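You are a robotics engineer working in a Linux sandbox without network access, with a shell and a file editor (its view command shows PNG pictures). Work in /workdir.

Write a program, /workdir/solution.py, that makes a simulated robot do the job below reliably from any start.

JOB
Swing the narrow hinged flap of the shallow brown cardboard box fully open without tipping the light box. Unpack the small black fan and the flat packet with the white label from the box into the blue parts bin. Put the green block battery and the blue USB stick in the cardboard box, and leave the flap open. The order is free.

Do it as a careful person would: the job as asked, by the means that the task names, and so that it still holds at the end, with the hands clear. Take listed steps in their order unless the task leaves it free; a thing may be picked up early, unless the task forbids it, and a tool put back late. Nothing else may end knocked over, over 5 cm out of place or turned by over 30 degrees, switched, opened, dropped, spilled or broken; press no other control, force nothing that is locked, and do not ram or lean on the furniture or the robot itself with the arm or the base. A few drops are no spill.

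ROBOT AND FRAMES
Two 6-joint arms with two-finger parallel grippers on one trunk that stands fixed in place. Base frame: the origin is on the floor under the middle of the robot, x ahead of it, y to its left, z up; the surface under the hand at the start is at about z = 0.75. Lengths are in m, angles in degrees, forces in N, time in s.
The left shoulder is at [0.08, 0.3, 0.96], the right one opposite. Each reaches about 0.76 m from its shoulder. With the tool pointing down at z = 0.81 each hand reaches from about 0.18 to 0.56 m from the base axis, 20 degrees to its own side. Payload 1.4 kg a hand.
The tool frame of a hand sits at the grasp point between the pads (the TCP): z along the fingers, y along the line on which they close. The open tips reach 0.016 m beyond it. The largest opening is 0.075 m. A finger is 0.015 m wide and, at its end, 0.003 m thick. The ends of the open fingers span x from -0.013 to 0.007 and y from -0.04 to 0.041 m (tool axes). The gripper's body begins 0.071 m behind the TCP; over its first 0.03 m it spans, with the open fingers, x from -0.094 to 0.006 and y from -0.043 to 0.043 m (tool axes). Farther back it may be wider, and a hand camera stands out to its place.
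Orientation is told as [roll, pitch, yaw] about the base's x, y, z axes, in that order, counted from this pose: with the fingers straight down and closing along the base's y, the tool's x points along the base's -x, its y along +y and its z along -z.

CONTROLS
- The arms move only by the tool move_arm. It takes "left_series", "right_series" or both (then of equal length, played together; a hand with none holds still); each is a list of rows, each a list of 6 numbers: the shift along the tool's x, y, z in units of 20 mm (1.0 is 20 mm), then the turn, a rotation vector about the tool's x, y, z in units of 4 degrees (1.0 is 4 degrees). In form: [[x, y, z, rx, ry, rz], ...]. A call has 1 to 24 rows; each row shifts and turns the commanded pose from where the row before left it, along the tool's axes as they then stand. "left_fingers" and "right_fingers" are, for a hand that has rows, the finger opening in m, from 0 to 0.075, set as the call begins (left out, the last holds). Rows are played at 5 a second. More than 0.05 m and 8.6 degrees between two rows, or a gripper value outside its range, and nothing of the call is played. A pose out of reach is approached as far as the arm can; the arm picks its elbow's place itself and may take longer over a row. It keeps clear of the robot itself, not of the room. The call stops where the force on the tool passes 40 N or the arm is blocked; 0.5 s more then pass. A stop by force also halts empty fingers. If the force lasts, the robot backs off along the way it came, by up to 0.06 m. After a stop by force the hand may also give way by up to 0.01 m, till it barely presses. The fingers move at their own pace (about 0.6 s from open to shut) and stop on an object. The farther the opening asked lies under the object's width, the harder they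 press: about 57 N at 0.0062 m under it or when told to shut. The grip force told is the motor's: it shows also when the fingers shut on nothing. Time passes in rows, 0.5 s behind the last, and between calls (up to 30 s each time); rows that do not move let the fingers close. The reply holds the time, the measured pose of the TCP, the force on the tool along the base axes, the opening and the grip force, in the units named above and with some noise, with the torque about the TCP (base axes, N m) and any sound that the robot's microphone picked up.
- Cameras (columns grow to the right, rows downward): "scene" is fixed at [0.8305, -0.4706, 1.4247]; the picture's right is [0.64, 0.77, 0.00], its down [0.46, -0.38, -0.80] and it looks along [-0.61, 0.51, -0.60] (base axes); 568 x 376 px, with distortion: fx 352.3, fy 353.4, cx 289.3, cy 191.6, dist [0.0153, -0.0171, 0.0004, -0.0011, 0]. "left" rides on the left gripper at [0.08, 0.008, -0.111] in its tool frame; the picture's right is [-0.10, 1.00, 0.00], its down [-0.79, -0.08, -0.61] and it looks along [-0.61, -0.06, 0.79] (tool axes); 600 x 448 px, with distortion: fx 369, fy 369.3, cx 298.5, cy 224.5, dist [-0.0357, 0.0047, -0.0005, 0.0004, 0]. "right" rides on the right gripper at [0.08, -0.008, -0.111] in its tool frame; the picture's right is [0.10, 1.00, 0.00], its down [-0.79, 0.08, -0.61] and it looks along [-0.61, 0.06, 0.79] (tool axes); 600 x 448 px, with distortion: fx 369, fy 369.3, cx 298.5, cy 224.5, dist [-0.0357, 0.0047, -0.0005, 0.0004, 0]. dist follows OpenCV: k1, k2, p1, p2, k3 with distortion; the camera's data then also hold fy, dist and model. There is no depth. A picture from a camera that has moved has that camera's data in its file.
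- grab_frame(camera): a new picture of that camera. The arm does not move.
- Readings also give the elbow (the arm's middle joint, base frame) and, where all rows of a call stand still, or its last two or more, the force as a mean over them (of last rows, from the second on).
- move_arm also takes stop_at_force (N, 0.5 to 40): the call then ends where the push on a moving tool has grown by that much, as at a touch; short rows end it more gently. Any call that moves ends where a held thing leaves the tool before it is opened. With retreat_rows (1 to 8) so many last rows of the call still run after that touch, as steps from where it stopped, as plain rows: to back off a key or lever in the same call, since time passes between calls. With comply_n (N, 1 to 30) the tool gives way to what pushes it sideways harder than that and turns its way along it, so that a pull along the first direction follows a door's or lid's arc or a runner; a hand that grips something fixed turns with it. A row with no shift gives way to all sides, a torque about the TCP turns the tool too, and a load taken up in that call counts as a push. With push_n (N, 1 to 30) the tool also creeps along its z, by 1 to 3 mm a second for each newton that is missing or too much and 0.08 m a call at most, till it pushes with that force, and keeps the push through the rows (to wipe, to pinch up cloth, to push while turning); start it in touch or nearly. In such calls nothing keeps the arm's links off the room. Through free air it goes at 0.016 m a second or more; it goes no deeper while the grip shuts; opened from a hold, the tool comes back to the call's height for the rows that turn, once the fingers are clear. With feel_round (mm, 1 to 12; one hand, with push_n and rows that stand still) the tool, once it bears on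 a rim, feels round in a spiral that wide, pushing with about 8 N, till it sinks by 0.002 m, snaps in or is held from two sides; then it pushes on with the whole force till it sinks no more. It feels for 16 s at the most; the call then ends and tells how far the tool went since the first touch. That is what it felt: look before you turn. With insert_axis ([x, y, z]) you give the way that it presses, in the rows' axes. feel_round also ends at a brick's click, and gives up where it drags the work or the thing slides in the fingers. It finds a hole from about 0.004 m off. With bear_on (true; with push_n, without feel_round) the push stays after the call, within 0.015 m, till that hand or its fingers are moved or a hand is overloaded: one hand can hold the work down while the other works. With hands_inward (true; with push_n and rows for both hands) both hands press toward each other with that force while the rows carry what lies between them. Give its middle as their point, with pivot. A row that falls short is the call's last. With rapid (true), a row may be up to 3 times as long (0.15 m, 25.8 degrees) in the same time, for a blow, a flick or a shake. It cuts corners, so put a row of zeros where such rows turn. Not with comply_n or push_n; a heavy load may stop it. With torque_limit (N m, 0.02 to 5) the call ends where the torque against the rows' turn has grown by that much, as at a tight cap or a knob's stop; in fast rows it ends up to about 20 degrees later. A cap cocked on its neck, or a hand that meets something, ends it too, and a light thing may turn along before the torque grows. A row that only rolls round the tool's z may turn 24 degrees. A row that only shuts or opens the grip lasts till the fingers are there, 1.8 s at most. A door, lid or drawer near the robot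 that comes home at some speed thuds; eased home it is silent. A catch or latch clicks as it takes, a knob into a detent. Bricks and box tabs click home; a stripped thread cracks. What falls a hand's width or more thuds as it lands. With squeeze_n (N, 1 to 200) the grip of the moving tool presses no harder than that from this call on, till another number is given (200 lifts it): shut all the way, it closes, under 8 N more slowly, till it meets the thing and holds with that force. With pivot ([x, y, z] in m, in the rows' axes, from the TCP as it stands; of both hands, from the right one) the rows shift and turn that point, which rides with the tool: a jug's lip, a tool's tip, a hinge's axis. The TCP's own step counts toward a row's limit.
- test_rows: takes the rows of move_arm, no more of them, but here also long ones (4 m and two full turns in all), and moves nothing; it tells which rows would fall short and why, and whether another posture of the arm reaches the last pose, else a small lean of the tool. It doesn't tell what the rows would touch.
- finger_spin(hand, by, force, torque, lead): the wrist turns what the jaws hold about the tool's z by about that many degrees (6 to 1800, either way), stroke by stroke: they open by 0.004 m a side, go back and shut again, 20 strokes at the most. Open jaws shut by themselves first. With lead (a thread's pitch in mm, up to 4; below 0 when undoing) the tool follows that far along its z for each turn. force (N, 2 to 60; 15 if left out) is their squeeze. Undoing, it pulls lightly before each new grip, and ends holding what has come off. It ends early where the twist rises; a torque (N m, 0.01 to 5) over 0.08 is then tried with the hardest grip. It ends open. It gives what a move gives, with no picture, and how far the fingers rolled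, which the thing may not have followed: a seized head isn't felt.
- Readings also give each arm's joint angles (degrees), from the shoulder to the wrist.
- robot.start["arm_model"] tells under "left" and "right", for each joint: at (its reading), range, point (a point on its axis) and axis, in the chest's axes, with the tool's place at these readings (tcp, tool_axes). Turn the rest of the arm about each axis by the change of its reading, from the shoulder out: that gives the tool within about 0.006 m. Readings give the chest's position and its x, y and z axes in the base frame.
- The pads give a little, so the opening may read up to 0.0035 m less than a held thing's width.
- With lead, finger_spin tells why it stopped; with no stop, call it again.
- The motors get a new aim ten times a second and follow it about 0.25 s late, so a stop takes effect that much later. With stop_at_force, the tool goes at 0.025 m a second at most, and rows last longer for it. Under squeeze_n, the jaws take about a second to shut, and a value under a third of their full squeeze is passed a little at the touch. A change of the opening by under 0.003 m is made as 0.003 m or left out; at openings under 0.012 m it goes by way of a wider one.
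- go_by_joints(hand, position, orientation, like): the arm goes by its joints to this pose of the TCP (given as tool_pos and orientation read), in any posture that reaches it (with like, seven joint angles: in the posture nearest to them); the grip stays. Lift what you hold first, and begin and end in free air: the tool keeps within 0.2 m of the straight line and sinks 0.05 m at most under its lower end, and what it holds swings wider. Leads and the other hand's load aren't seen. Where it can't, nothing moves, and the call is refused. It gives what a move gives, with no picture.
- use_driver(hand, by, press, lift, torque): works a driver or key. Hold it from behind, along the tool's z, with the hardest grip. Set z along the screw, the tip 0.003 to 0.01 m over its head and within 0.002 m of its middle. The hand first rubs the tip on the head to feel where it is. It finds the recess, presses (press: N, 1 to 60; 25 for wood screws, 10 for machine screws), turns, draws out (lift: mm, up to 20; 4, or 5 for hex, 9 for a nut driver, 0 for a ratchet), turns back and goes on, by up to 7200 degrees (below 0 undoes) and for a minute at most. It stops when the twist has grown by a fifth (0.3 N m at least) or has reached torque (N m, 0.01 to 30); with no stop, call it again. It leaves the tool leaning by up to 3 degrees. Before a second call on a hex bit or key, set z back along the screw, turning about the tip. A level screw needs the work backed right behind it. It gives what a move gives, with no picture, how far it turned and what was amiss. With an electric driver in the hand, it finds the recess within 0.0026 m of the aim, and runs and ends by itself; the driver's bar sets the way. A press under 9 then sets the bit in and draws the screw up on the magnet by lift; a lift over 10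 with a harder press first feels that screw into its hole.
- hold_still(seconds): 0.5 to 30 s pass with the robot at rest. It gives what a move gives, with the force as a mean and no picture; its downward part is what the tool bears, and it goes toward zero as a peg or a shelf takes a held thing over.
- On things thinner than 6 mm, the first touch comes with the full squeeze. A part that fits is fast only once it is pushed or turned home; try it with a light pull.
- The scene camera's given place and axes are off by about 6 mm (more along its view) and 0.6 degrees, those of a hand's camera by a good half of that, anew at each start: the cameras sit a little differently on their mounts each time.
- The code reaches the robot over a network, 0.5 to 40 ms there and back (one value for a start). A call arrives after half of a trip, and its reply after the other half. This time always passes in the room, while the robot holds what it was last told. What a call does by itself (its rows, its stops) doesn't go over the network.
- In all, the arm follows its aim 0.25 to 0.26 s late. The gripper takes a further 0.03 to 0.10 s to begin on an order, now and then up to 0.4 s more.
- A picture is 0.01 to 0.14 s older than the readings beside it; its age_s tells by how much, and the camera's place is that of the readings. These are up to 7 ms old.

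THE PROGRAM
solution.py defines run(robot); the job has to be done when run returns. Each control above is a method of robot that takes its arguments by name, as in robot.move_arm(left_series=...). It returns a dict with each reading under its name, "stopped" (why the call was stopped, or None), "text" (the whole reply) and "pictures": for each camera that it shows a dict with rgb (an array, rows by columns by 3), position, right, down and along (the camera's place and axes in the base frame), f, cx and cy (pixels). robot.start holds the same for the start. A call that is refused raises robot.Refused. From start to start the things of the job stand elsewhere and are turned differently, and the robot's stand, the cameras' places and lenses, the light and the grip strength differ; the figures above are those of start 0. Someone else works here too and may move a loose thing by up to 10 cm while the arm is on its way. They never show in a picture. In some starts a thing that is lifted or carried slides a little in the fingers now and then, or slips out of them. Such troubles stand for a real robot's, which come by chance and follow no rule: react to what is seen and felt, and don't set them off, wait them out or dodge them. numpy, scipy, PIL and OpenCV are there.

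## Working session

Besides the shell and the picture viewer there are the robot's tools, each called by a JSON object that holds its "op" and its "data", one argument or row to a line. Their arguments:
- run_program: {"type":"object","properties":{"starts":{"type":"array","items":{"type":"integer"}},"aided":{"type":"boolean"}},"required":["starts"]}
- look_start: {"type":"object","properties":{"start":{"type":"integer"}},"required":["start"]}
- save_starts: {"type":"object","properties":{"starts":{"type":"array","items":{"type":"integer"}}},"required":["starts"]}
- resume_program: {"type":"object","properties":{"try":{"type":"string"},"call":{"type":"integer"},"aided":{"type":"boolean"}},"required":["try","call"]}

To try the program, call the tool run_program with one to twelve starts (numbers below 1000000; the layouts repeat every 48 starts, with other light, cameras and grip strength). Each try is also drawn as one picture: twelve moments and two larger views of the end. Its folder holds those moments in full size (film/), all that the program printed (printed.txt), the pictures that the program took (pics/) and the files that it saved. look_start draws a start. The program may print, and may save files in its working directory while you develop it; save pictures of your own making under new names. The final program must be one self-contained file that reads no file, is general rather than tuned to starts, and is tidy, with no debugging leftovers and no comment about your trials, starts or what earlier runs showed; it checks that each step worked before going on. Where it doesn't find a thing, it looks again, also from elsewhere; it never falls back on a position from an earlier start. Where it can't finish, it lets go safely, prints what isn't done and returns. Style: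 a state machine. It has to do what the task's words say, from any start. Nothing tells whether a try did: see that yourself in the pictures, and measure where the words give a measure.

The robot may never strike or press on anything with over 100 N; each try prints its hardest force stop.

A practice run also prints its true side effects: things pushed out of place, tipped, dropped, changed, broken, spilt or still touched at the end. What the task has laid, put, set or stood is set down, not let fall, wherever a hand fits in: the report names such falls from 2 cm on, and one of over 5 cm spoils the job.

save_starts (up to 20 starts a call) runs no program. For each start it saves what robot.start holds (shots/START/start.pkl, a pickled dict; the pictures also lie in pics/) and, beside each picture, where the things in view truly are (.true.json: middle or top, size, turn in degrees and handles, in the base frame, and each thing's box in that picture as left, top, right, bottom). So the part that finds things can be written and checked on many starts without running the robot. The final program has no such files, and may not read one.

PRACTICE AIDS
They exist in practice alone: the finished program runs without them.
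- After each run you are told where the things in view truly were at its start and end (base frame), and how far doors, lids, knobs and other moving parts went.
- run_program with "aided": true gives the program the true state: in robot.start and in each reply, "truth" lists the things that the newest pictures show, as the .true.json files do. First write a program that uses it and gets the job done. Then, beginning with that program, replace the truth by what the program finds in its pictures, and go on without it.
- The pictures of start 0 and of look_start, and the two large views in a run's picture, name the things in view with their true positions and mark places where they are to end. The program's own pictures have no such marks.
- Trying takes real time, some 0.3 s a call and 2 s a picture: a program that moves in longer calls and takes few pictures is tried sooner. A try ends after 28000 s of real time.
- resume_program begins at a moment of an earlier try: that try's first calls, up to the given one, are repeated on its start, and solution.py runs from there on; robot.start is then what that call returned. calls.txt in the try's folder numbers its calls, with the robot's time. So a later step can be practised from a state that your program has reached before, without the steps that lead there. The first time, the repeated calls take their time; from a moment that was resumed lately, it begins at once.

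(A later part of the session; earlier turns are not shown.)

```bash
cd /workdir && cat src/g_planning.py && cat dev/debug.py
```

```text
# ---------------------------------------------------------------- planning

OVER_CLUTTER = TABLE + 0.06     # the hands travel above this
RISES = np.array([0.0, 0.012, 0.025, 0.04, 0.06, 0.085, 0.11])      # steps from a hold up to its hover pose
DEEP_RISES = np.array([0.0, 0.012, 0.025, 0.04, 0.07, 0.11, 0.15])
LOW = 3                         # the step at which the hand takes its last look
WALL_OPENING = 0.034            # of the fingers, to take the box by a wall
DRAG = 0.04                     # an item that cannot be taken is drawn this far at a time


def crowding(gap):
    """The cost of coming this near to something."""
    return np.where(gap > 0.002, 0.5 * (np.maximum(0.015 - gap, 0) / 0.004) ** 2, np.inf)


def strain(hand, paths):
    """The cost of joints near their ends, for each path."""
    slack = hand.slack(paths).min(-1)
    return np.where(slack > rad(1.5), (np.maximum(rad(5) - slack, 0) / rad(3)) ** 2, np.inf)


def cheapest(costs, rest, bound=np.inf, batch=40):
    """The index and sum of the least cost, where the dearly computed rest is only added as long as it can matter."""
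    order, best = np.argsort(costs), (None, bound)
    for start in range(0, min(len(order), 30 * batch), batch):
        chosen = order[start:start + batch]
        chosen = chosen[costs[chosen] < best[1] - 0.1]
        if not len(chosen):
            break
        totals = costs[chosen] + rest(chosen)
        if totals.min() < best[1]:
            best = chosen[totals.argmin()], totals.min()
    return best


def path_gaps(hand, paths, *others, **more):
    return hand.gaps(paths.reshape(-1, 6), *others, **more).reshape(paths.shape[:-1])


def plan_route(hand, goal, blocks, random):
    """Angles along a free way to the goal, and the gap at each."""
    def trace(bends, count):
        share = np.linspace(0, 1, count)[:, None]
        waves = np.sin(np.pi * share * np.arange(1, bends.shape[-2] + 1))
        return hand.now + share * (goal - hand.now) + waves @ bends

    def gaps(paths):
        return path_gaps(hand, paths, blocks, hand.width, hand.held, OVER_CLUTTER)

    def clear(path, least, slope):
        """Whether the path keeps this gap, but for tight ends that it leaves at this slope."""
        gap = gaps(path)
        gone = np.r_[0, np.cumsum(norm(np.diff(hand.pose(path)[0], axis=0)))]
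        from_ends = np.minimum(gap[0] + slope * gone, gap[-1] + slope * (gone[-1] - gone)) - 0.006
        return (gap >= np.minimum(least, from_ends)).all() and hand.slack(path[3:]).min() > -rad(1)

    bends, spread = np.zeros((3, 6)), np.outer([1, 0.5, 0.3], rad([10, 14, 14, 14, 8, 14]))
    if not clear(trace(bends, 40), 0.02, 0.3):
        for _ in range(14):
            tries = bends + spread * random.normal(size=(48, 3, 6)) * (np.arange(48) > 0)[:, None, None]
            paths = trace(tries, 18)
            trouble = (np.maximum(0.04 - gaps(paths), 0) / 0.01) ** 2 + 300 * np.maximum(rad(2) - hand.slack(paths), 0)
            costs = (norm(np.diff(paths, axis=1)) * (1 + trouble[:, 1:] + trouble[:, :-1])).sum(1) + trouble.max(1)
            elite = tries[np.argsort(costs)[:7]]
            bends, spread = elite.mean(0), 0.45 * spread + 0.55 * elite.std(0)
    path = trace(bends, 40)
    if not clear(path, 0.006, 0.1):
        raise Trouble(f"no free way for the {hand.name} hand")
    return path[1:], gaps(path[1:])


def plan_view(hand, target, blocks, random, distance=0.3, toward=UP, unlike=()):
    """Angles from which the camera sees a point well, above the fingers; if asked, far from earlier ones."""
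    count = 600
    heading = np.arctan2(*(target - hand.base)[1::-1])
    lean = np.c_[random.normal(0, rad(16), (count, 2)), np.zeros(count)]
    axes = turn(lean) @ spin(heading + random.uniform(-2.1, 2.1, count)) @ DOWN
    sight = axes @ (hand.mount[1] @ [0, -0.28, 0.96])
    eyes = target - sight * distance * random.uniform(0.9, 1.15, (count, 1))
    angles = hand.angles(eyes - axes @ hand.mount[0], axes)
    costs = strain(hand, angles[:, None]) + 0.3 * norm(np.nan_to_num(angles - hand.now))
    costs += (norm(sight + toward) / rad(28 if len(unlike) else 16)) ** 2
    for earlier in unlike:
        costs += 2 * np.exp(-norm(np.nan_to_num(angles - earlier) / rad([20, 30, 40, 30, 22, 60])) ** 2 / 2)

    def rest(chosen):
        ray = np.linspace(eyes[chosen], target, 14, axis=1)[:, :-2]
        hidden = np.any([(block.distance(ray) < 0.012).any(1) for block in blocks + ROBOT], 0)
        return 6 * hidden + crowding(hand.gaps(angles[chosen], blocks, hand.width, hand.held, OVER_CLUTTER) - 0.025)

    index, _ = cheapest(costs, rest)
    return None if index is None else angles[index]


@dataclass
class Hold:
    """A pose at which a hand takes or leaves an item, with the way up from it."""
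    hand: Hand
    path: np.ndarray
    opening: float
    item: Block             # the item where it rests
    held: Block             # the item in the tool frame
    cost: float


def ways_up(hand, positions, axes, deep):
    """Paths from these poses up to hover poses: straight up, and outside the bin then back along the fingers."""
    rises = (DEEP_RISES if deep else RISES)[:, None]
    back = 0 if deep else np.maximum(rises - 0.025, 0)
    paths = hand.leaning(positions[:, None] + (rises - back) * UP - back * axes[:, None, :, 2], axes[:, None])
    paths[:, 0] = hand.angles(positions, axes)
    return paths


def plan_grasps(hand, bench, name, other):
    """For each side and lean of the fingers, the best hold on an item; cheapest first."""
    item, blocks = bench.things[name], bench.obstacles(name) + other.blocks(other.rest())
    bulk, holds = padded(name, item), []
    for quarter, pitch in itertools.product(range(4), rad([0, -10, 10, -20, 20, -30, 30, -40])):
        length, width = item.size[[quarter % 2, 1 - quarter % 2]]
        if bulk.size[1 - quarter % 2] > 0.062:
            continue
        level = spin(item.yaw + quarter * np.pi / 2)
        skews = rad([0, -10, 10, -20, 20] if width < 0.03 else [0])     # a narrow item turns in as the fingers shut
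        side, skew, shift = combinations(rad([0, -4, 4, -8, 8, -13, 13]), skews, [0, -0.2, 0.2]).T
        axes = level @ spin(skew) @ turn(np.outer(side, [1, 0, 0])) @ turn([0, pitch, 0]) @ DOWN
        awkward = (pitch / rad(16)) ** 2 + (side / rad(7)) ** 2 + np.abs(skew) / rad(3) + 30 * shift ** 2
        for spare, cost in ((0.026, 0.0), (0.013, 1.5)):
            opening = min(OPEN, width + spare)
            lowest = item.foot + 0.0015 + opening / 2 * np.abs(np.sin(side)) + 0.006 * abs(np.sin(pitch))
            depth = np.minimum(item.foot + item.size[2] - lowest, 0.02)
            middle = item.centre + np.outer(shift * length, level[:, 0]) + np.outer(item.size[2] - depth, UP) / 2
            positions = middle + axes[..., 2] * (depth / 2 / -axes[:, 2, 2] - TIP)[:, None] + 0.001 * axes[..., 0]
            paths = ways_up(hand, positions, axes, bench.container(item.centre) == "bin")
            costs = cost + awkward + strain(hand, paths) + 0.5 * (width > length)
            costs[width / np.cos(skew) + 0.012 * np.abs(np.tan(skew)) > opening - 0.01] = np.inf
            bite = depth - width / 2 * np.abs(np.sin(side))         # of the higher fingertip
            costs += np.where(bite > 0.004, 0.02 / np.maximum(bite, 0.004), np.inf)
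            tips = positions[:, None] + combinations([0], [-opening / 2, opening / 2], [TIP]) @ axes.transpose(0, 2, 1)
            costs += 3 * ramp(bench.room(tips, False).min(1), 0.009, -0.008) * (item.foot < TABLE + FLOOR / 2)

            def crowded(chosen):
                shut = hand.gaps(paths[chosen, 0], blocks, width)       # they must not catch a neighbour
                return crowding(np.minimum(path_gaps(hand, paths[chosen], blocks, opening).min(1), shut))

            index, total = cheapest(costs, crowded, batch=7)
            if index is not None:
                offset = axes[index].T @ (item.centre - positions[index])
                held = Block(offset * [1, 0, 1], (level @ turn([0, pitch, 0]) @ DOWN).T @ item.axes, bulk.size)
                holds.append(Hold(hand, paths[index], opening, item, held, total))
            if total < cost + 4 or opening == OPEN and width + 0.013 > OPEN - 0.004:
                break
    return sorted(holds, key=lambda hold: hold.cost)


def spots(bench, name, goal, receiver):
    """Places and turns for an item in a container, or on free bench within the receiver's reach; and their costs."""
    others = [padded(other, block) for other, block in bench.things.items() if other != name]
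    if goal:
        container = bench.things[goal]
        places = container.world(combinations(np.linspace(-0.075, 0.075, 11), [-0.03, -0.015, 0, 0.015, 0.03], [0]))
        yaws = container.yaw + rad(np.arange(0, 360, 15 if goal == "bin" else 30))
        costs = (container.local(places)[:, 1] / 0.05) ** 2
        if goal == "bin" and not any(bench.stowed(other) for other in GOALS if other != name and GOALS[other] == goal):
            costs += 3 * ramp(np.abs(container.local(places)[:, 0]), 0.035, -0.04)      # leave room for the next
        others = [block for block in others if block.size[0] < 0.1]
    else:
        places = Grid([0.22, -0.3], [0.58, 0.3], 0.02).points(TABLE).reshape(-1, 3)
        room = np.min([bench.room(places, True)] + [block.distance(places) for block in others], 0)
        costs = np.where(room > 0.045, (np.maximum(0.085 - room, 0) / 0.02) ** 2, np.inf)
        costs += (np.maximum(norm((places - receiver.base)[:, :2]) - 0.45, 0) / 0.035) ** 2
        if "bin" in bench.things:
            costs += (np.maximum(0.15 - bench.things["bin"].distance(places), 0) / 0.04) ** 2
        best = np.argsort(costs)[:50]
        places, costs, yaws = places[best], costs[best], rad(np.arange(0, 360, 30))
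    for block in others:
        costs = costs + (np.maximum(0.05 - block.distance(places * [1, 1, 0] + TABLE * UP), 0) / 0.02) ** 2
    place, yaw = combinations(np.arange(len(places)), yaws).T
    return places[place.astype(int), :2], yaw, costs[place.astype(int)]


def plan_release(hand, bench, name, body, held, goal, other, lift=0.0, bound=np.inf):
    """The best hold at which to set down an item held like this, in a container or for the other hand.

    With a lift, the item is let go that far above the floor: for a container too far off to reach all the way into.
    """
    blocks = bench.obstacles(name) + other.blocks(other.rest())
    places, yaws, costs = spots(bench, name, goal, other)
    tilts = rad([0, 4] if held.size[2] > held.size[1] else [0, 5, 10])
    places, yaws = np.tile(places, (len(tilts), 1)), np.tile(yaws, len(tilts))
    tilt, costs = np.repeat(tilts, len(costs)), np.tile(costs, len(tilts))
    across = np.cross(np.c_[places - hand.base[:2], 0 * tilt], UP)
    rests = turn(across * (tilt / norm(across))[:, None]) @ spin(yaws)
    axes = rests @ held.axes.T
    floor = TABLE + FLOOR * bool(goal)
    middles = np.c_[places, floor + lift + np.abs(rests[:, 2]) @ held.size / 2]
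    positions = middles - axes @ held.centre
    opening = min(OPEN, np.abs(held.axes[1]) @ held.size + 0.011)
    tips = positions[:, 2:] + axes[:, 2] @ combinations([-0.006, 0.006], [-opening / 2, opening / 2], [TIP]).T
    positions[:, 2] += np.maximum(floor - tips.min(1), -0.002)      # a little too deep, to touch for sure
    angles = hand.angles(positions, axes)
    costs = costs + (tilt / rad(6)) ** 2 + strain(hand, angles[:, None])
    if hand.held:                   # of like places, keep to the one that the hand is over
        costs += 0.5 * np.minimum(norm(np.nan_to_num(angles - hand.now)[:, [0, 5]] * [12, 3]), 1)

    def rest(chosen):
        paths = ways_up(hand, positions[chosen], axes[chosen], goal == "bin")
        total = strain(hand, paths)
        good = np.isfinite(total)
        if good.any():
            total[good] += crowding(path_gaps(hand, paths[good], blocks, opening, held).min(1))
        return total

    inside = np.ones(len(costs), bool)
    if goal:
        corners = middles[:, None] + (CUBE * held.size) @ rests.transpose(0, 2, 1)
        inside = bench.things[goal].covers(corners, -0.013).all(1)
        if goal == "bin":           # the fingers' broad ends have to fit in as well
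            broad = combinations([-0.094, 0.006], [-opening / 2 - 0.025, opening / 2 + 0.025], [-0.054])
            inside &= bench.things[goal].covers(positions[:, None] + broad @ axes.transpose(0, 2, 1), -0.008).all(1)
    index, total = cheapest(np.where(inside, costs, np.inf), rest, bound)
    if index is None:
        return None
    path = ways_up(hand, positions[[index]], axes[[index]], goal == "bin")[0]
    return Hold(hand, path, opening, Block.upright(places[index], yaws[index], body, floor), held, total)


def plan_transfer(hand, bench, name, goal, other, lift):
    """The cheapest pair of holds that takes an item to a container, or into the other hand's reach."""
    best, bound = None, np.inf
    for grasp in plan_grasps(hand, bench, name, other)[:None if lift else 10]:
        if grasp.cost < bound - 0.3:
            body, rest = grasp.item.size, bound - grasp.cost
            release = plan_release(hand, bench, name, body, grasp.held, goal, other, lift, rest)
            if release:
                best, bound = grasp, grasp.cost + release.cost
    return best, bound


def plan_drag(hand, bench, name, other):
    """Holds of the shut fingertips on an item's top, before and after drawing it toward open space; and their cost."""
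    item, blocks = bench.things[name], bench.obstacles(name) + other.blocks(other.rest())
    container = bench.container(item.centre)
    if container:
        way = (bench.things[container].centre - item.centre)[:2]
    else:
        places, _, costs = spots(bench, name, None, hand)
        way = places[np.argmin(costs + norm(places - item.centre[:2]) / 0.03)] - item.centre[:2]
    ends = item, replace(item, centre=item.centre + np.r_[way, 0] * DRAG / max(norm(way), DRAG))
    leans = combinations(*[rad([0, -10, 10, -20, 20, -30, 30])] * 2, [0])
    leans = np.repeat(leans[norm(leans) < rad(33)], 12, 0)
    axes = turn(leans) @ spin(rad(30 * np.arange(len(leans)))) @ DOWN
    tops = [end.centre + (item.size[2] / 2 - 0.004) * UP for end in ends]           # a little too deep, to press
    paths = [ways_up(hand, top - TIP * axes[..., 2], axes, container == "bin") for top in tops]
    costs = strain(hand, paths[0]) + strain(hand, paths[1]) + (norm(leans) / rad(16)) ** 2
    index, total = cheapest(costs, lambda chosen: sum(
        crowding(path_gaps(hand, path[chosen], blocks, 0.0).min(1)) for path in paths))
    if index is None:
        return None, total
    return [Hold(hand, path[index], 0.0, end, None, total) for path, end in zip(paths, ends)], total


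def flap_stroke(along, lean, last_lean):
    """Places of the shut fingers' tips in the box's frame, and their lean toward its middle, that swing the flap."""
    width = np.interp(along, *FLAP_ENDS.T)
    radius = width - 0.011
    dip = [(width + 0.045, 0.085), (width + 0.025, 0.04), (width + 0.012, 0.005), (width + 0.008, -0.013),
           (radius, -0.013), (radius, 0.0)]
    swing = np.linspace(rad(20), FLAP_OPEN, 12)
    arc = np.c_[np.cos(swing), np.sin(swing)] * radius + np.outer(ramp(swing, rad(160), rad(60)), [0, 0.002])
    away = arc[-1] + [[0, 0.02], [0.01, 0.06], [0.03, 0.11]]
    section = np.vstack([dip, arc, away])
    leans = np.interp(np.r_[[0] * len(dip), swing, [np.inf] * len(away)], rad([70, 190]), [lean, last_lean])
    return HINGE + np.c_[np.full(len(section), along), section], leans


def plan_flap(hand, bench, other):
    """Angles that slip the fingertips under the flap's edge and swing it over; and their cost."""
    box, blocks = bench.things["box"], bench.obstacles("flap") + other.blocks(other.rest())
    strokes = combinations(np.arange(-0.08, 0.071, 0.01), rad([45, 38]), rad([15, 28]))
    turns = combinations(rad([0, -12, 12, -24, 24, -33, 33]), rad([0, 20, -20, 180, 200, 160]))
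    tips, leans = (np.repeat(part, len(turns), 0) for part in zip(*[flap_stroke(*stroke) for stroke in strokes]))
    (along, lean, last_lean), (pitch, roll) = np.repeat(strokes, len(turns), 0).T, np.tile(turns, (len(strokes), 1)).T
    tool = turn(np.outer(pitch, [0, 1, 0])) @ spin(roll) @ DOWN
    axes = box.axes @ turn(leans[..., None] * [-1, 0, 0]) @ tool[:, None]
    positions = box.world(tips) - TIP * axes[..., 2]
    paths = hand.angles(positions, axes)
    costs = strain(hand, paths[:, 1:-2]) + ((along - 0.05) / 0.08) ** 2 + (pitch / rad(16)) ** 2
    costs += 2 * (lean < rad(40)) + (last_lean > rad(20)) + 10 * np.sin(roll) ** 2
    costs[axes[:, 0, :, 0] @ box.axes[:, 1] > 0.01] = np.inf         # the fingers' broad side must not face the flap
    free = np.ix_(np.isfinite(costs), [0, -2, -1])
    paths[free] = hand.leaning(positions[free], axes[free])
    index, total = cheapest(costs + strain(hand, paths), lambda chosen: crowding(
        path_gaps(hand, paths[chosen][:, np.r_[:6, 9:21:3, 17]], blocks, 0.0, floor=TABLE).min(1)), batch=24)
    return (None if index is None else paths[index]), total


def clear_of_robot(bench, places, margin):
    """For each place of the box, whether the robot's beam leaves room to swing the flap or, later, to take the fan."""
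    box, fan = bench.things["box"], bench.things.get("fan")
    if bench.flap_shut():
        edges = np.array([flap_edge(angle) for angle in rad(np.arange(20, 161, 10))])
        needed = np.linspace(edges[:, 0], edges[:, 1], 30).reshape(-1, 3)
    elif fan and box.covers(fan.centre):
        needed = box.local(fan.centre) + spin(rad(np.arange(0, 360, 5))) @ [0.053, 0, 0.06]
    else:
        return np.ones(len(places), bool)
    beam = ROBOT[0].grown([margin, margin, 0.003])
    return np.array([beam.distance(place.world(needed)).min() > 0 for place in places])


def plan_shift(hand, bench, first, other):
    """Holds on the box's front wall, before and after the least slide from its first place that brings it clear."""
    box, span = bench.things["box"], np.arange(-0.035, 0.036, 0.005)
    moves = combinations(span, span, rad(np.arange(-21, 22, 3)))
    moves = moves[norm(moves[:, :2]) < 0.036]
    places = [first.part(move * [1, 1, 0], box.size, axes) for move, axes in zip(moves, spin(moves[:, 2]))]
    corner = HINGE + [BOX_SIZE[0] / 2, 0, 0]            # a lead runs through the flap here, and is dragged along
    costs = (norm(moves[:, :2]) / 0.04) ** 2 + (moves[:, 2] / rad(22)) ** 2
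    costs += (norm([place.world(corner) - first.world(corner) for place in places]) / 0.02) ** 2
    goal = places[np.argmin(costs + 100 * ~clear_of_robot(bench, places, 0.016 if bench.flap_shut() else 0.01))]
    along, pitch, roll = combinations([0.02, 0.04, 0.06], rad([0, -15, 15]), [0, np.pi]).T
    grips = np.c_[along, np.full((len(along), 2), (box.size[1:] - [WALLS["box"][1], 0]) / 2)]
    tool = turn(np.outer(pitch, [0, 1, 0])) @ spin(roll) @ DOWN
    paths = [ways_up(hand, block.world(grips), block.axes @ tool, False) for block in (box, goal)]
    blocks = bench.obstacles() + other.blocks(other.rest())
    costs = sum(strain(hand, path) for path in paths) + (pitch / rad(15)) ** 2 + norm(paths[0][:, 0] - hand.now) / 2
    index, _ = cheapest(np.nan_to_num(costs, nan=np.inf), lambda chosen: crowding(
        path_gaps(hand, paths[0][chosen], blocks, WALL_OPENING).min(1)))
    if index is None:
        raise Trouble("the box cannot be slid clear of the robot")
    return [Hold(hand, path[index], WALL_OPENING, block, None, 0.0) for path, block in zip(paths, (box, goal))]




# ================================================================ development only
import pickle as _pk, time as _tm, os as _os
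_log=open('log.txt','w',buffering=1);_views=[];_moves=[];_J=[None];_truth={}
_N=dict(fan='spare case fan',packet='screw packet',battery='block battery',stick='usb stick',box='open mailer box',bin='blue parts bin')
_clock=[0.0,0]
_t0=_tm.time()
def _p(*a): print('%4.0f/%.0f #%d'%(_clock[0],_tm.time()-_t0,_clock[1]),*a,file=_log)
def _f(v,n=0): return '['+' '.join(('%.'+str(n)+'f')%x for x in np.ravel(v))+']'
class _Robot:
    def __init__(s,r): s.r=r;s.start=r.start;s.Refused=r.Refused;s.note(r.start)
    def note(s,o):
        _clock[0]=o.get('clock',_clock[0]);s.last=o
        for t in o.get('truth') or []:
            if 'centre' in t: _truth[t['name']]=t
    def __getattr__(s,k):
        def f(**kw):
            if _clock[0]>1000 or _clock[1]>700: raise SystemExit('cut off')
            _clock[1]+=1;o=getattr(s.r,k)(**kw);s.note(o)
            if k=='move_arm':
                _moves.append((kw,{x:o[x] for x in o if x not in('pictures','text','truth')}))
                odd={x:o[x] for x in o if 'sound' in x or 'reach' in x or 'heard' in x}
                if o['stopped'] or odd: _p('   !!',o['stopped'],odd)
            return o
        return f
_play=Hand.play
def _play2(s,path,*a,**o):
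    r=_play(s,path,*a,**o);p,R=s.pose(s.now);d=p-s.pose(path[-1])[0];l=s.robot.last
    _p('    play',s.name[0],len(path),_f(p*1000),'miss',_f(d*1000,1),'w%.1f'%(s.width*1000),'F',_f(l[s.name+'_contact_force']),{k:round(v,3) for k,v in o.items()} or '');return r
Hand.play=_play2
_toned=Job.toned
def _toned2(s,v):
    _toned(s,v);v.n=len(_views);_views.append(v);_p('    view',v.n,v.camera)
    if s.surveyed:
        for k in range(len(_views)): _views[k]=_pack(_views[k])
    return v
def _pack(v):
    if isinstance(v,dict): return v
    return dict({k:getattr(v,k) for k in 'camera angles opening lens shape position axes told bench n'.split()},png=cv2.imencode('.png',v.rgb)[1],usable=np.packbits(v.usable))
Job.toned=_toned2
_search=Bench.search
def _search2(s,name,views,last,*a):
    b,sc=_search(s,name,views,last,*a);t=_truth.get(_N[name]);e=''
    if t: e='err '+_f((b.centre-t['centre'])*1000)
    _p('  stay' if a else '  see',name,[v.n for v in views][:3],'%.2f'%sc,_f(b.centre*1000),'yaw %.0f'%np.degrees(b.yaw),_f(b.size*1000),e,'moved '+_f((b.centre-last.centre)[:2]*1000) if last else '');return b,sc
Bench.search=_search2
_ff=flap_fits
def flap_fits(v,b,A):
    f=_ff(v,b,A);r=b.local(v.position)-HINGE;_p('  fits dir%4.0f'%np.degrees(np.arctan2(r[2],r[1])),''.join(' 123456789#'[int(np.clip(x,0,1)*10)] for x in f));return f
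def _wrap(name):
    f=getattr(Job,name)
    def g(s,*a,**k):
        _J[0]=s;_p(name.upper(),s.task,*[x for x in a if isinstance(x,str)]);t=_tm.process_time()
        try: r=f(s,*a,**k)
        except Trouble as e: _p('TROUBLE',e);raise
        if name=='plan' and r:
            g_=s.grasp;p,R=g_.hand.pose(g_.path[0]);_p('  plan',g_.hand.name,'->',s.goal,'cost %.1f lean %.0f roll %.0f open %.0f'%(g_.cost,np.degrees(np.arccos(-R[2,2])),np.degrees(g_.path[0][5]),g_.opening*1000),'cpu %.1f'%(_tm.process_time()-t))
        if name=='check_flap': _p('  flap %.0f'%np.degrees(s.bench.flap))
        if name=='carry': _p('  release cost %.1f'%s.release.cost,_f(s.release.item.centre*1000))
        if name=='calibrate':
            for h in(s.left,s.right): _p('  cal',h.name,_f(np.degrees(h.zero),1),_f(h.shift*1000,1),'mount',_f((h.mount[0]-h.told_mount[0])*1000,1))
            _p('  box',_f(s.bench.things['box'].centre*1000),'%.1f'%np.degrees(s.bench.things['box'].yaw),'cpu %.1f'%(_tm.process_time()-t))
        return r
    setattr(Job,name,g)
for _n in 'survey calibrate open_flap shift_box drag check_flap let_go plan approach pick carry place recover inspect leave find'.split(): _wrap(_n)
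def _save():
    j=_J[0];keep='camera angles opening lens shape position axes told bench n'.split()
    _pk.dump(dict(views=[_pack(v) for v in _views],
        things={k:vars(b) for k,b in j.bench.things.items()},bare=j.bench.bare,hands={h.name:(h.zero,h.shift,h.mount) for h in(j.left,j.right)},scene=j.scene_pose,moves=_moves,start={x:v for x,v in j.robot.start.items() if x not in('pictures','text')}),open('dbg.pkl','wb'))
def run(robot):
    try: Job(_Robot(robot)).run()
    finally:
        _save();import resource;_p('peak MB',resource.getrusage(0).ru_maxrss//1024,'cpu %.0f'%_tm.process_time())
```

```bash
cd /workdir && cat src/f_bench.py src/e_hands.py
```

```text
# ---------------------------------------------------------------- what stands on the bench

GOALS = {"fan": "bin", "packet": "bin", "battery": "box", "stick": "box"}
WALLS = {"box": (0.007, 0.0075), "bin": (0.011, 0.007)}         # thickness at the ends and at the sides
SURE = {"box": 0.25, "bin": 0.35, "fan": 0.5, "packet": 0.5, "battery": 0.5, "stick": 0.45}      # least scores
MOVED = 0.015                   # less than this may be the error of a view


def padded(name, block):
    """An item with what sticks out of its coloured body: the plug, at either end, or the terminals."""
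    extra = {"stick": 0.014, "battery": 0.003}.get(name, 0.0)
    return block.grown(extra * (block.size == block.size.max()))


class Bench:
    """Where the things are, as last seen."""

    def __init__(self):
        self.things = {}
        self.lost = {}                  # where things were last, that are no longer there
        self.flap = FLAP_SHUT
        self.backdrop = []
        self.grid = Grid(*BENCH, 0.003)
        self.bare = np.zeros(self.grid.size[::-1], np.float32)      # 1 bare wood, -1 cluttered, 0 not seen

    def mark_backdrop(self):
        """Keep-out space behind the flap, which the upright computer and its leads take."""
        computer = self.things["box"].part([-0.0675, -0.271, 0.154], [0.405, 0.104, 0.34], spin(rad(17)))
        self.backdrop = [computer, computer.part([0.22, 0, -0.065], [0.04, 0.1, 0.21])]

    def walls(self, name):
        block, (end, side) = self.things[name], WALLS[name]
        length, width, height = block.size
        return ([block.part([sign * (length - end) / 2, 0, 0], [end, width, height]) for sign in (-1, 1)]
                + [block.part([0, sign * (width - side) / 2, 0], [length, side, height]) for sign in (-1, 1)])

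    def flap_shut(self):
        return self.flap < FLAP_OPEN - rad(15)

    def flap_block(self):
        axes, width = turn([self.flap, 0, 0]), FLAP_ENDS[:, 1].max()
        return self.things["box"].part(HINGE + axes[:, 1] * width / 2, [BOX_SIZE[0], width, 0.003], axes)

    def obstacles(self, *but):
        blocks = list(self.backdrop)
        for name, block in self.things.items():
            if name not in but:
                blocks += self.walls(name) if name in WALLS else [padded(name, block)]
        if "box" in self.things and not {"box", "flap"} & set(but):
            blocks.append(self.flap_block())
        return blocks

    def container(self, point):
        """The name of the container that stands under a point, or None."""
        return next((name for name in WALLS if name in self.things and self.things[name].covers(point)), None)

    def floor(self, point):
        return TABLE + FLOOR * bool(self.container(point))

    def stowed(self, name):
        """Whether an item lies wholly in its container."""
        item, container = self.things.get(name), self.things.get(GOALS[name])
        return bool(item and container and container.covers(item.corners(), 0.002).all())

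    def screens(self, name):
        """What may hide a thing in a picture."""
        blocks = self.obstacles(name, *[other for other in ITEMS if name in WALLS])
        return blocks + ROBOT

    def search(self, name, views, last, within=0.115):
        """The best fit of a thing in the views, near its last place or anywhere, and its score."""
        screens, near = self.screens(name), last and last.centre
        if name == "box":
            return find_box(views, near, within, last and last.yaw, shut=not last)
        if name == "bin":
            return find_upright(views, "blue", BIN_SIZE, TABLE, screens, near, within)
        colour, sizes = ITEMS[name]
        if colour == "blue" and "bin" in self.things:       # in a picture it would run into the bin
            views = [view.without(self.things["bin"].grown(0.004)) for view in views]
        foot = self.floor(near) if last else TABLE
        looks = [(sizes[0], True)] * (name == "fan") + [(size, False) for size in sizes]
        fits = [find_upright(views, colour, size, foot, screens, near, within, hub) for size, hub in looks]
        usual = tuple(last.size) if last else sizes[0]
        best = np.argmax([fit[1] + 0.1 * (size == usual) + 0.08 * hub for fit, (size, hub) in zip(fits, looks)])
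        place, (size, hub) = fits[best][0].centre, looks[best]
        if self.floor(place) != foot:
            return find_upright(views, colour, size, self.floor(place), screens, place, 0.008, hub)
        return fits[best]

    def search_box(self, view):
        """The box in one view, where nothing is known yet.

        From afar its rim is faint, so a fit counts for more that holds the packet, with the dark fan toward the flap.
        """
        packet, score = self.search("packet", [view], None)
        grid, fits = Grid(packet.centre - 0.05, packet.centre + 0.05, 0.002), []
        dark = grid.warp(view, colour_map(view, "dark"), LEVEL) > 0.5
        if score > SURE["packet"] and dark.any():
            x, y, _ = grid.points(0.0)[dark].mean(0) - packet.centre
            yaw = np.arctan2(x, -y)
            box, score = find_box([view], packet.centre + spin(yaw) @ [0, -0.02, 0], 0.02, yaw)
            fits.append((box, score + 0.1))
        return max(fits + [find_box([view])], key=lambda fit: fit[1])

    def refit(self, name, views):
        """Search from the last place, where a move has to fit clearly better than staying put."""
        last = self.things.get(name)
        block, score = self.search(name, views, last)
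        if last and norm(block.centre - last.centre) > MOVED:
            stay = self.search(name, views, last, 0.01)
            lead = 0.03 if name == "bin" else 0.15      # so large a patch fits nearly as well a little aside
            if score < max(stay[1] + lead, SURE[name] + 0.1):
                return stay
        return block, score

    def locate(self, name, views, anywhere=False, doubt=0.0):
        """Update a thing's place from the views, and tell whether it was seen."""
        block, score = self.refit(name, views)
        if score < SURE[name] - doubt and name in self.things and anywhere:
            block, score = self.search(name, views, None)
        if score >= SURE[name] - doubt:
            self.things[name] = block
        return score >= SURE[name] - doubt

    def notice_move(self, name, views):
        """Update a thing's place only if it is clearly no longer there, and tell whether so."""
        block, score = self.refit(name, views)
        moved = score > SURE[name] and norm(block.centre - self.things[name].centre) > MOVED
        if moved:
            self.things[name] = block
        return moved

    def locate_covered_fan(self, views):
        """Under the shut flap only the fan's place along the hinge shows; take it to reach back to the wall."""
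        box, size = self.things["box"], ITEMS["fan"][1][0]
        fan, score = find_upright(views, "dark", size, TABLE + FLOOR, self.walls("box"), box.centre, 0.06)
        if score > 0.25:
            place = box.world([box.local(fan.centre)[0], HINGE[1] + WALLS["box"][1] + size[1] / 2, 0])
            self.things["fan"] = Block.upright(place, box.yaw, size, TABLE + FLOOR)

    def slide_box(self, place):
        """Note that the box has been slid to this place, with all that is in it."""
        box = self.things["box"]
        for name, block in self.things.items():
            if box.covers(block.centre):
                self.things[name] = place.part(box.local(block.centre), block.size, box.axes.T @ block.axes)

    def lose(self, name):
        if name in self.things:
            self.lost[name] = self.things.pop(name).centre

    def note_clutter(self, view):
        seen = visible(view, self.grid, TABLE, [block.grown(0.006) for block in self.obstacles() + ROBOT])
        seen &= norm(self.grid.points(TABLE) - view.position) < 1.5 * (view.position[2] - TABLE)
        self.bare[seen] = 2 * self.grid.warp(view, colour_map(view, "wood"), TABLE)[seen] - 1

    def room(self, points, unseen_counts):
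        """Level distance of points from clutter."""
        free = ndimage.median_filter(self.bare, 3) > (0.2 if unseen_counts else -0.2)
        return lookup(ndimage.distance_transform_edt(free) * self.grid.step, self.grid.pixel(points))


# ---------------------------------------------------------------- the hands

ROBOT = [Block(np.array([0.05, 0.0, 0.825]), np.eye(3), np.array([0.22, 0.86, 0.05])),      # the shoulder beam
         Block(np.array([-0.05, 0.0, 1.1]), np.eye(3), np.array([0.06, 0.06, 0.5])),        # the pole
         Block(np.array([0.06, 0.3, 0.92]), np.eye(3), np.array([0.1, 0.1, 0.16])),         # the shoulders
         Block(np.array([0.06, -0.3, 0.92]), np.eye(3), np.array([0.1, 0.1, 0.16]))]
LAG = rad(np.array([0.2, 0.62, 0.35, 0.2, 0.28, 0.28]))     # friction holds a moving joint this far back


def gripper_spheres(opening):
    """Points on the gripper in the tool frame, each with a radius."""
    rise, across, outer, side = combinations(np.linspace(0, 1, 8), [0, 0.33, 0.67, 1], [0, 1], [-1, 1]).T
    fingers = np.c_[0.006 - across * (0.012 + 0.088 * rise), side * (opening / 2 + outer * (0.003 + 0.022 * rise)),
                    TIP - 0.07 * rise, 0 * rise][(outer == 1) | (across % 1 == 0)]
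    plate = combinations([-0.084, -0.044, -0.004], [-0.036, 0, 0.036], [-0.078], [0.012])
    camera = combinations([0.075, 0.095], [-0.018, 0, 0.018], [-0.11, -0.13], [0.006])
    body = [[-0.044, 0, -0.11, 0.032], [-0.044, 0, -0.14, 0.032], [-0.08, 0, -0.105, 0.022],
            [0.01, 0, -0.12, 0.012], [0.04, 0, -0.12, 0.012]]
    return np.vstack([fingers, plate, camera, body])


def surface_points(block):
    return block.world(combinations(*[np.linspace(-0.5, 0.5, 4)] * 2, [-0.5, 0.5]) * block.size)


class Hand(Arm):
    """One arm with its gripper. All angles are as the motors read them."""

    def __init__(self, robot, name):
        super().__init__(name, robot.start["arm_model"][name], np.array(robot.start["chest position"]))
        self.robot = robot
        self.way = np.zeros(6)          # the sense in which each joint moved last
        self.held = None                # the held item's block, in the tool frame
        self.heading = rad(30 if name == "left" else 0)         # the way it points while it waits
        position, axes = self.read(robot.start)
        self.aim = self.now             # where the motors have been told to bring it
        view = View(robot.start["pictures"][name], name)
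        self.mount = self.told_mount = axes.T @ (view.position - position), axes.T @ view.axes

    def read(self, reply):
        position = np.array(reply[f"{self.name}_tool_pos"])
        axes = Rotation.from_euler("xyz", reply[f"{self.name}_orientation"], degrees=True).as_matrix() @ DOWN
        self.now = self.solve(position, axes)
        self.width = reply[f"{self.name}_grip_width"]
        return position, axes

    @property
    def shut(self):
        """Whether the fingers have met, with nothing between them."""
        return self.width < 0.002

    def picture(self):
        view = View(self.robot.grab_frame(camera=self.name)["pictures"][self.name], self.name, opening=self.width)
        axes = view.axes @ self.told_mount[1].T
        view.angles = self.solve(view.position - axes @ self.told_mount[0], axes)
        view.position, view.axes = self.camera(view.angles)
        view.hide_gripper(*self.pose(view.angles), self.held)
        return view

    def play(self, path, **options):
        """Send one call through these angles, leading each joint by its lag; tells why it ended early, if so."""
        commands = [self.aim + LAG * self.way]
        for before, angles in zip([self.aim, *path], path):
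            self.way = np.where(np.abs(angles - before) > rad(0.04), np.sign(angles - before), self.way)
            commands.append(angles + LAG * self.way)
        positions, axes, _ = self.chain(np.array(commands))
        back = axes[:-1].transpose(0, 2, 1)
        rows = np.c_[apply(back, np.diff(positions, axis=0)) / 0.02, rotvec(back @ axes[1:]) / rad(4)]
        reply = self.robot.move_arm(**{f"{self.name}_series": rows.tolist()}, **options)
        self.read(reply)
        stopped = reply["stopped"] or next((key for key in reply if "out of reach" in key), None)
        self.aim = self.now if stopped else path[-1]
        self.way *= not reply["stopped"]
        return stopped

    def anchor(self, share=0.55):
        """In free air: let the next move make up for the last one's miss, of which about half is lasting sag."""
        self.aim = self.aim + share * (self.now - self.aim)

    def follow(self, path, step=0.04, **options):
        """Move along angles, easing in and out, with rows of at most this length (one, or one a waypoint)."""
        path = np.vstack([self.aim, path])
        at = np.linspace(0, len(path) - 1, 6 * len(path) - 5)
        path = np.array([np.interp(at, np.arange(len(path)), joint) for joint in path.T]).T
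        positions, axes, _ = self.chain(path)
        step = np.repeat(step, 6) if np.ndim(step) else step
        turned = np.maximum(norm(rotvec(axes[:-1].transpose(0, 2, 1) @ axes[1:])), np.abs(np.diff(path.T)).max(0) / 2)
        effort = np.r_[0, np.cumsum(np.maximum(norm(np.diff(positions, axis=0)) / step,
                                               turned / np.minimum(rad(7), 8 * step)) + 1e-9)]
        calls = int(effort[-1] // 20) + 1
        rows = np.arange(max(6, int(effort[-1] / calls) + 5))
        speeds = np.minimum(np.minimum((rows + 1) / 2, (rows[::-1] + 0.5) / 5), 1)      # a sudden halt overshoots
        for call in range(calls):
            marks = effort[-1] * (call + np.cumsum(speeds) / speeds.sum()) / calls
            stopped = self.play(np.array([np.interp(marks, effort, joint) for joint in path.T]).T, **options)
            if stopped:
                return stopped
        return None

    def miss(self, angles):
        return norm(self.pose(angles)[0] - self.pose(self.now)[0])

    def above(self, angles):
        return self.pose(self.now)[0][2] - self.pose(angles)[0][2]

    def fingers(self, opening, **options):
        self.play([self.aim] * 2, **{f"{self.name}_fingers": float(opening)}, **options)

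    def spheres(self, angles, opening, held=None):
        """Middles and radii of spheres that stand for the arm, for each row of angles."""
        position, axes, joints = self.chain(angles + self.zero)
        tool = gripper_spheres(opening)
        if held is not None:
            tool = np.vstack([tool, np.pad(surface_points(held), [(0, 0), (0, 1)])])
        elbow, pitch, wrist = joints[:, 1], joints[:, 2], joints[:, 3]
        link = (wrist - pitch) / self.lengths[3]
        motor = wrist + 0.04 * np.cross(np.cross(UP, wrist - self.base) / norm((wrist - self.base)[:, None, :2]), -link)
        arm = np.stack([motor, wrist, (wrist + pitch) / 2, *np.linspace(pitch, elbow, 6)], 1)
        middles = np.concatenate([position[:, None] + tool[:, :3] @ axes.transpose(0, 2, 1), arm], 1)
        return middles + self.shift, np.r_[tool[:, 3], [0.04] * arm.shape[1]]

    def gaps(self, angles, blocks, opening, held=None, floor=-np.inf):
        """For each row of angles, the least distance from the blocks, the robot's body and a level floor."""
        middles, radii = self.spheres(angles, opening, held)
        gap = middles[..., 2] - floor
        for block in blocks + ROBOT:
            if (block.distance(middles[:, ::8]) < 0.16).any():
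                gap = np.minimum(gap, block.distance(middles))
        if any((block.distance(middles[:, ::8]) < 0.06).any() for block in ROBOT):
            as_read = self.spheres(angles - self.zero, opening)[0] - self.shift       # the robot guards by these
            own = np.min([block.distance(as_read[:, :100]) for block in ROBOT], 0)
            gap[:, :100] = np.minimum(gap[:, :100], own - 0.003)
        return np.minimum((gap - radii).min(-1), 0.06)

    def rest(self):
        """The angles at which the hand waits, clear of the other."""
        axes = spin(self.heading)
        return self.angles(self.base + axes @ [0.25, 0, 0], axes @ DOWN)

    def blocks(self, angles, margin=0.025):
        """The arm at these angles, as an obstacle to the other."""
        position, axes, joints = self.chain(angles + self.zero)
        blocks = [Block(position + axes @ [0, 0, -0.09], axes, np.array([0.21, 0.13, 0.22]))]
        for start, end in zip(joints, joints[1:]):
            along, across = (end - start) / norm(end - start), spin(angles[0])[:, 1]
            blocks.append(Block((start + end) / 2, np.c_[along, across, np.cross(along, across)],
                                np.array([norm(end - start) + 0.08, 0.09, 0.12])))
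        return [block.grown(margin) for block in blocks]

    def leaning(self, positions, axes):
        """Angles for these poses, each leaned away from the shoulder as little as its reach needs."""
        across = np.cross(positions - self.base, UP)
        leans = turn((across / norm(across)[..., None])[..., None, :] * rad(np.arange(0, 41, 4))[:, None])
        options = self.angles(positions[..., None, :], leans @ axes[..., None, :, :])
        first = (self.slack(options) > rad(3)).argmax(-1)
        return np.take_along_axis(options, first[..., None, None], -2)[..., 0, :]
```

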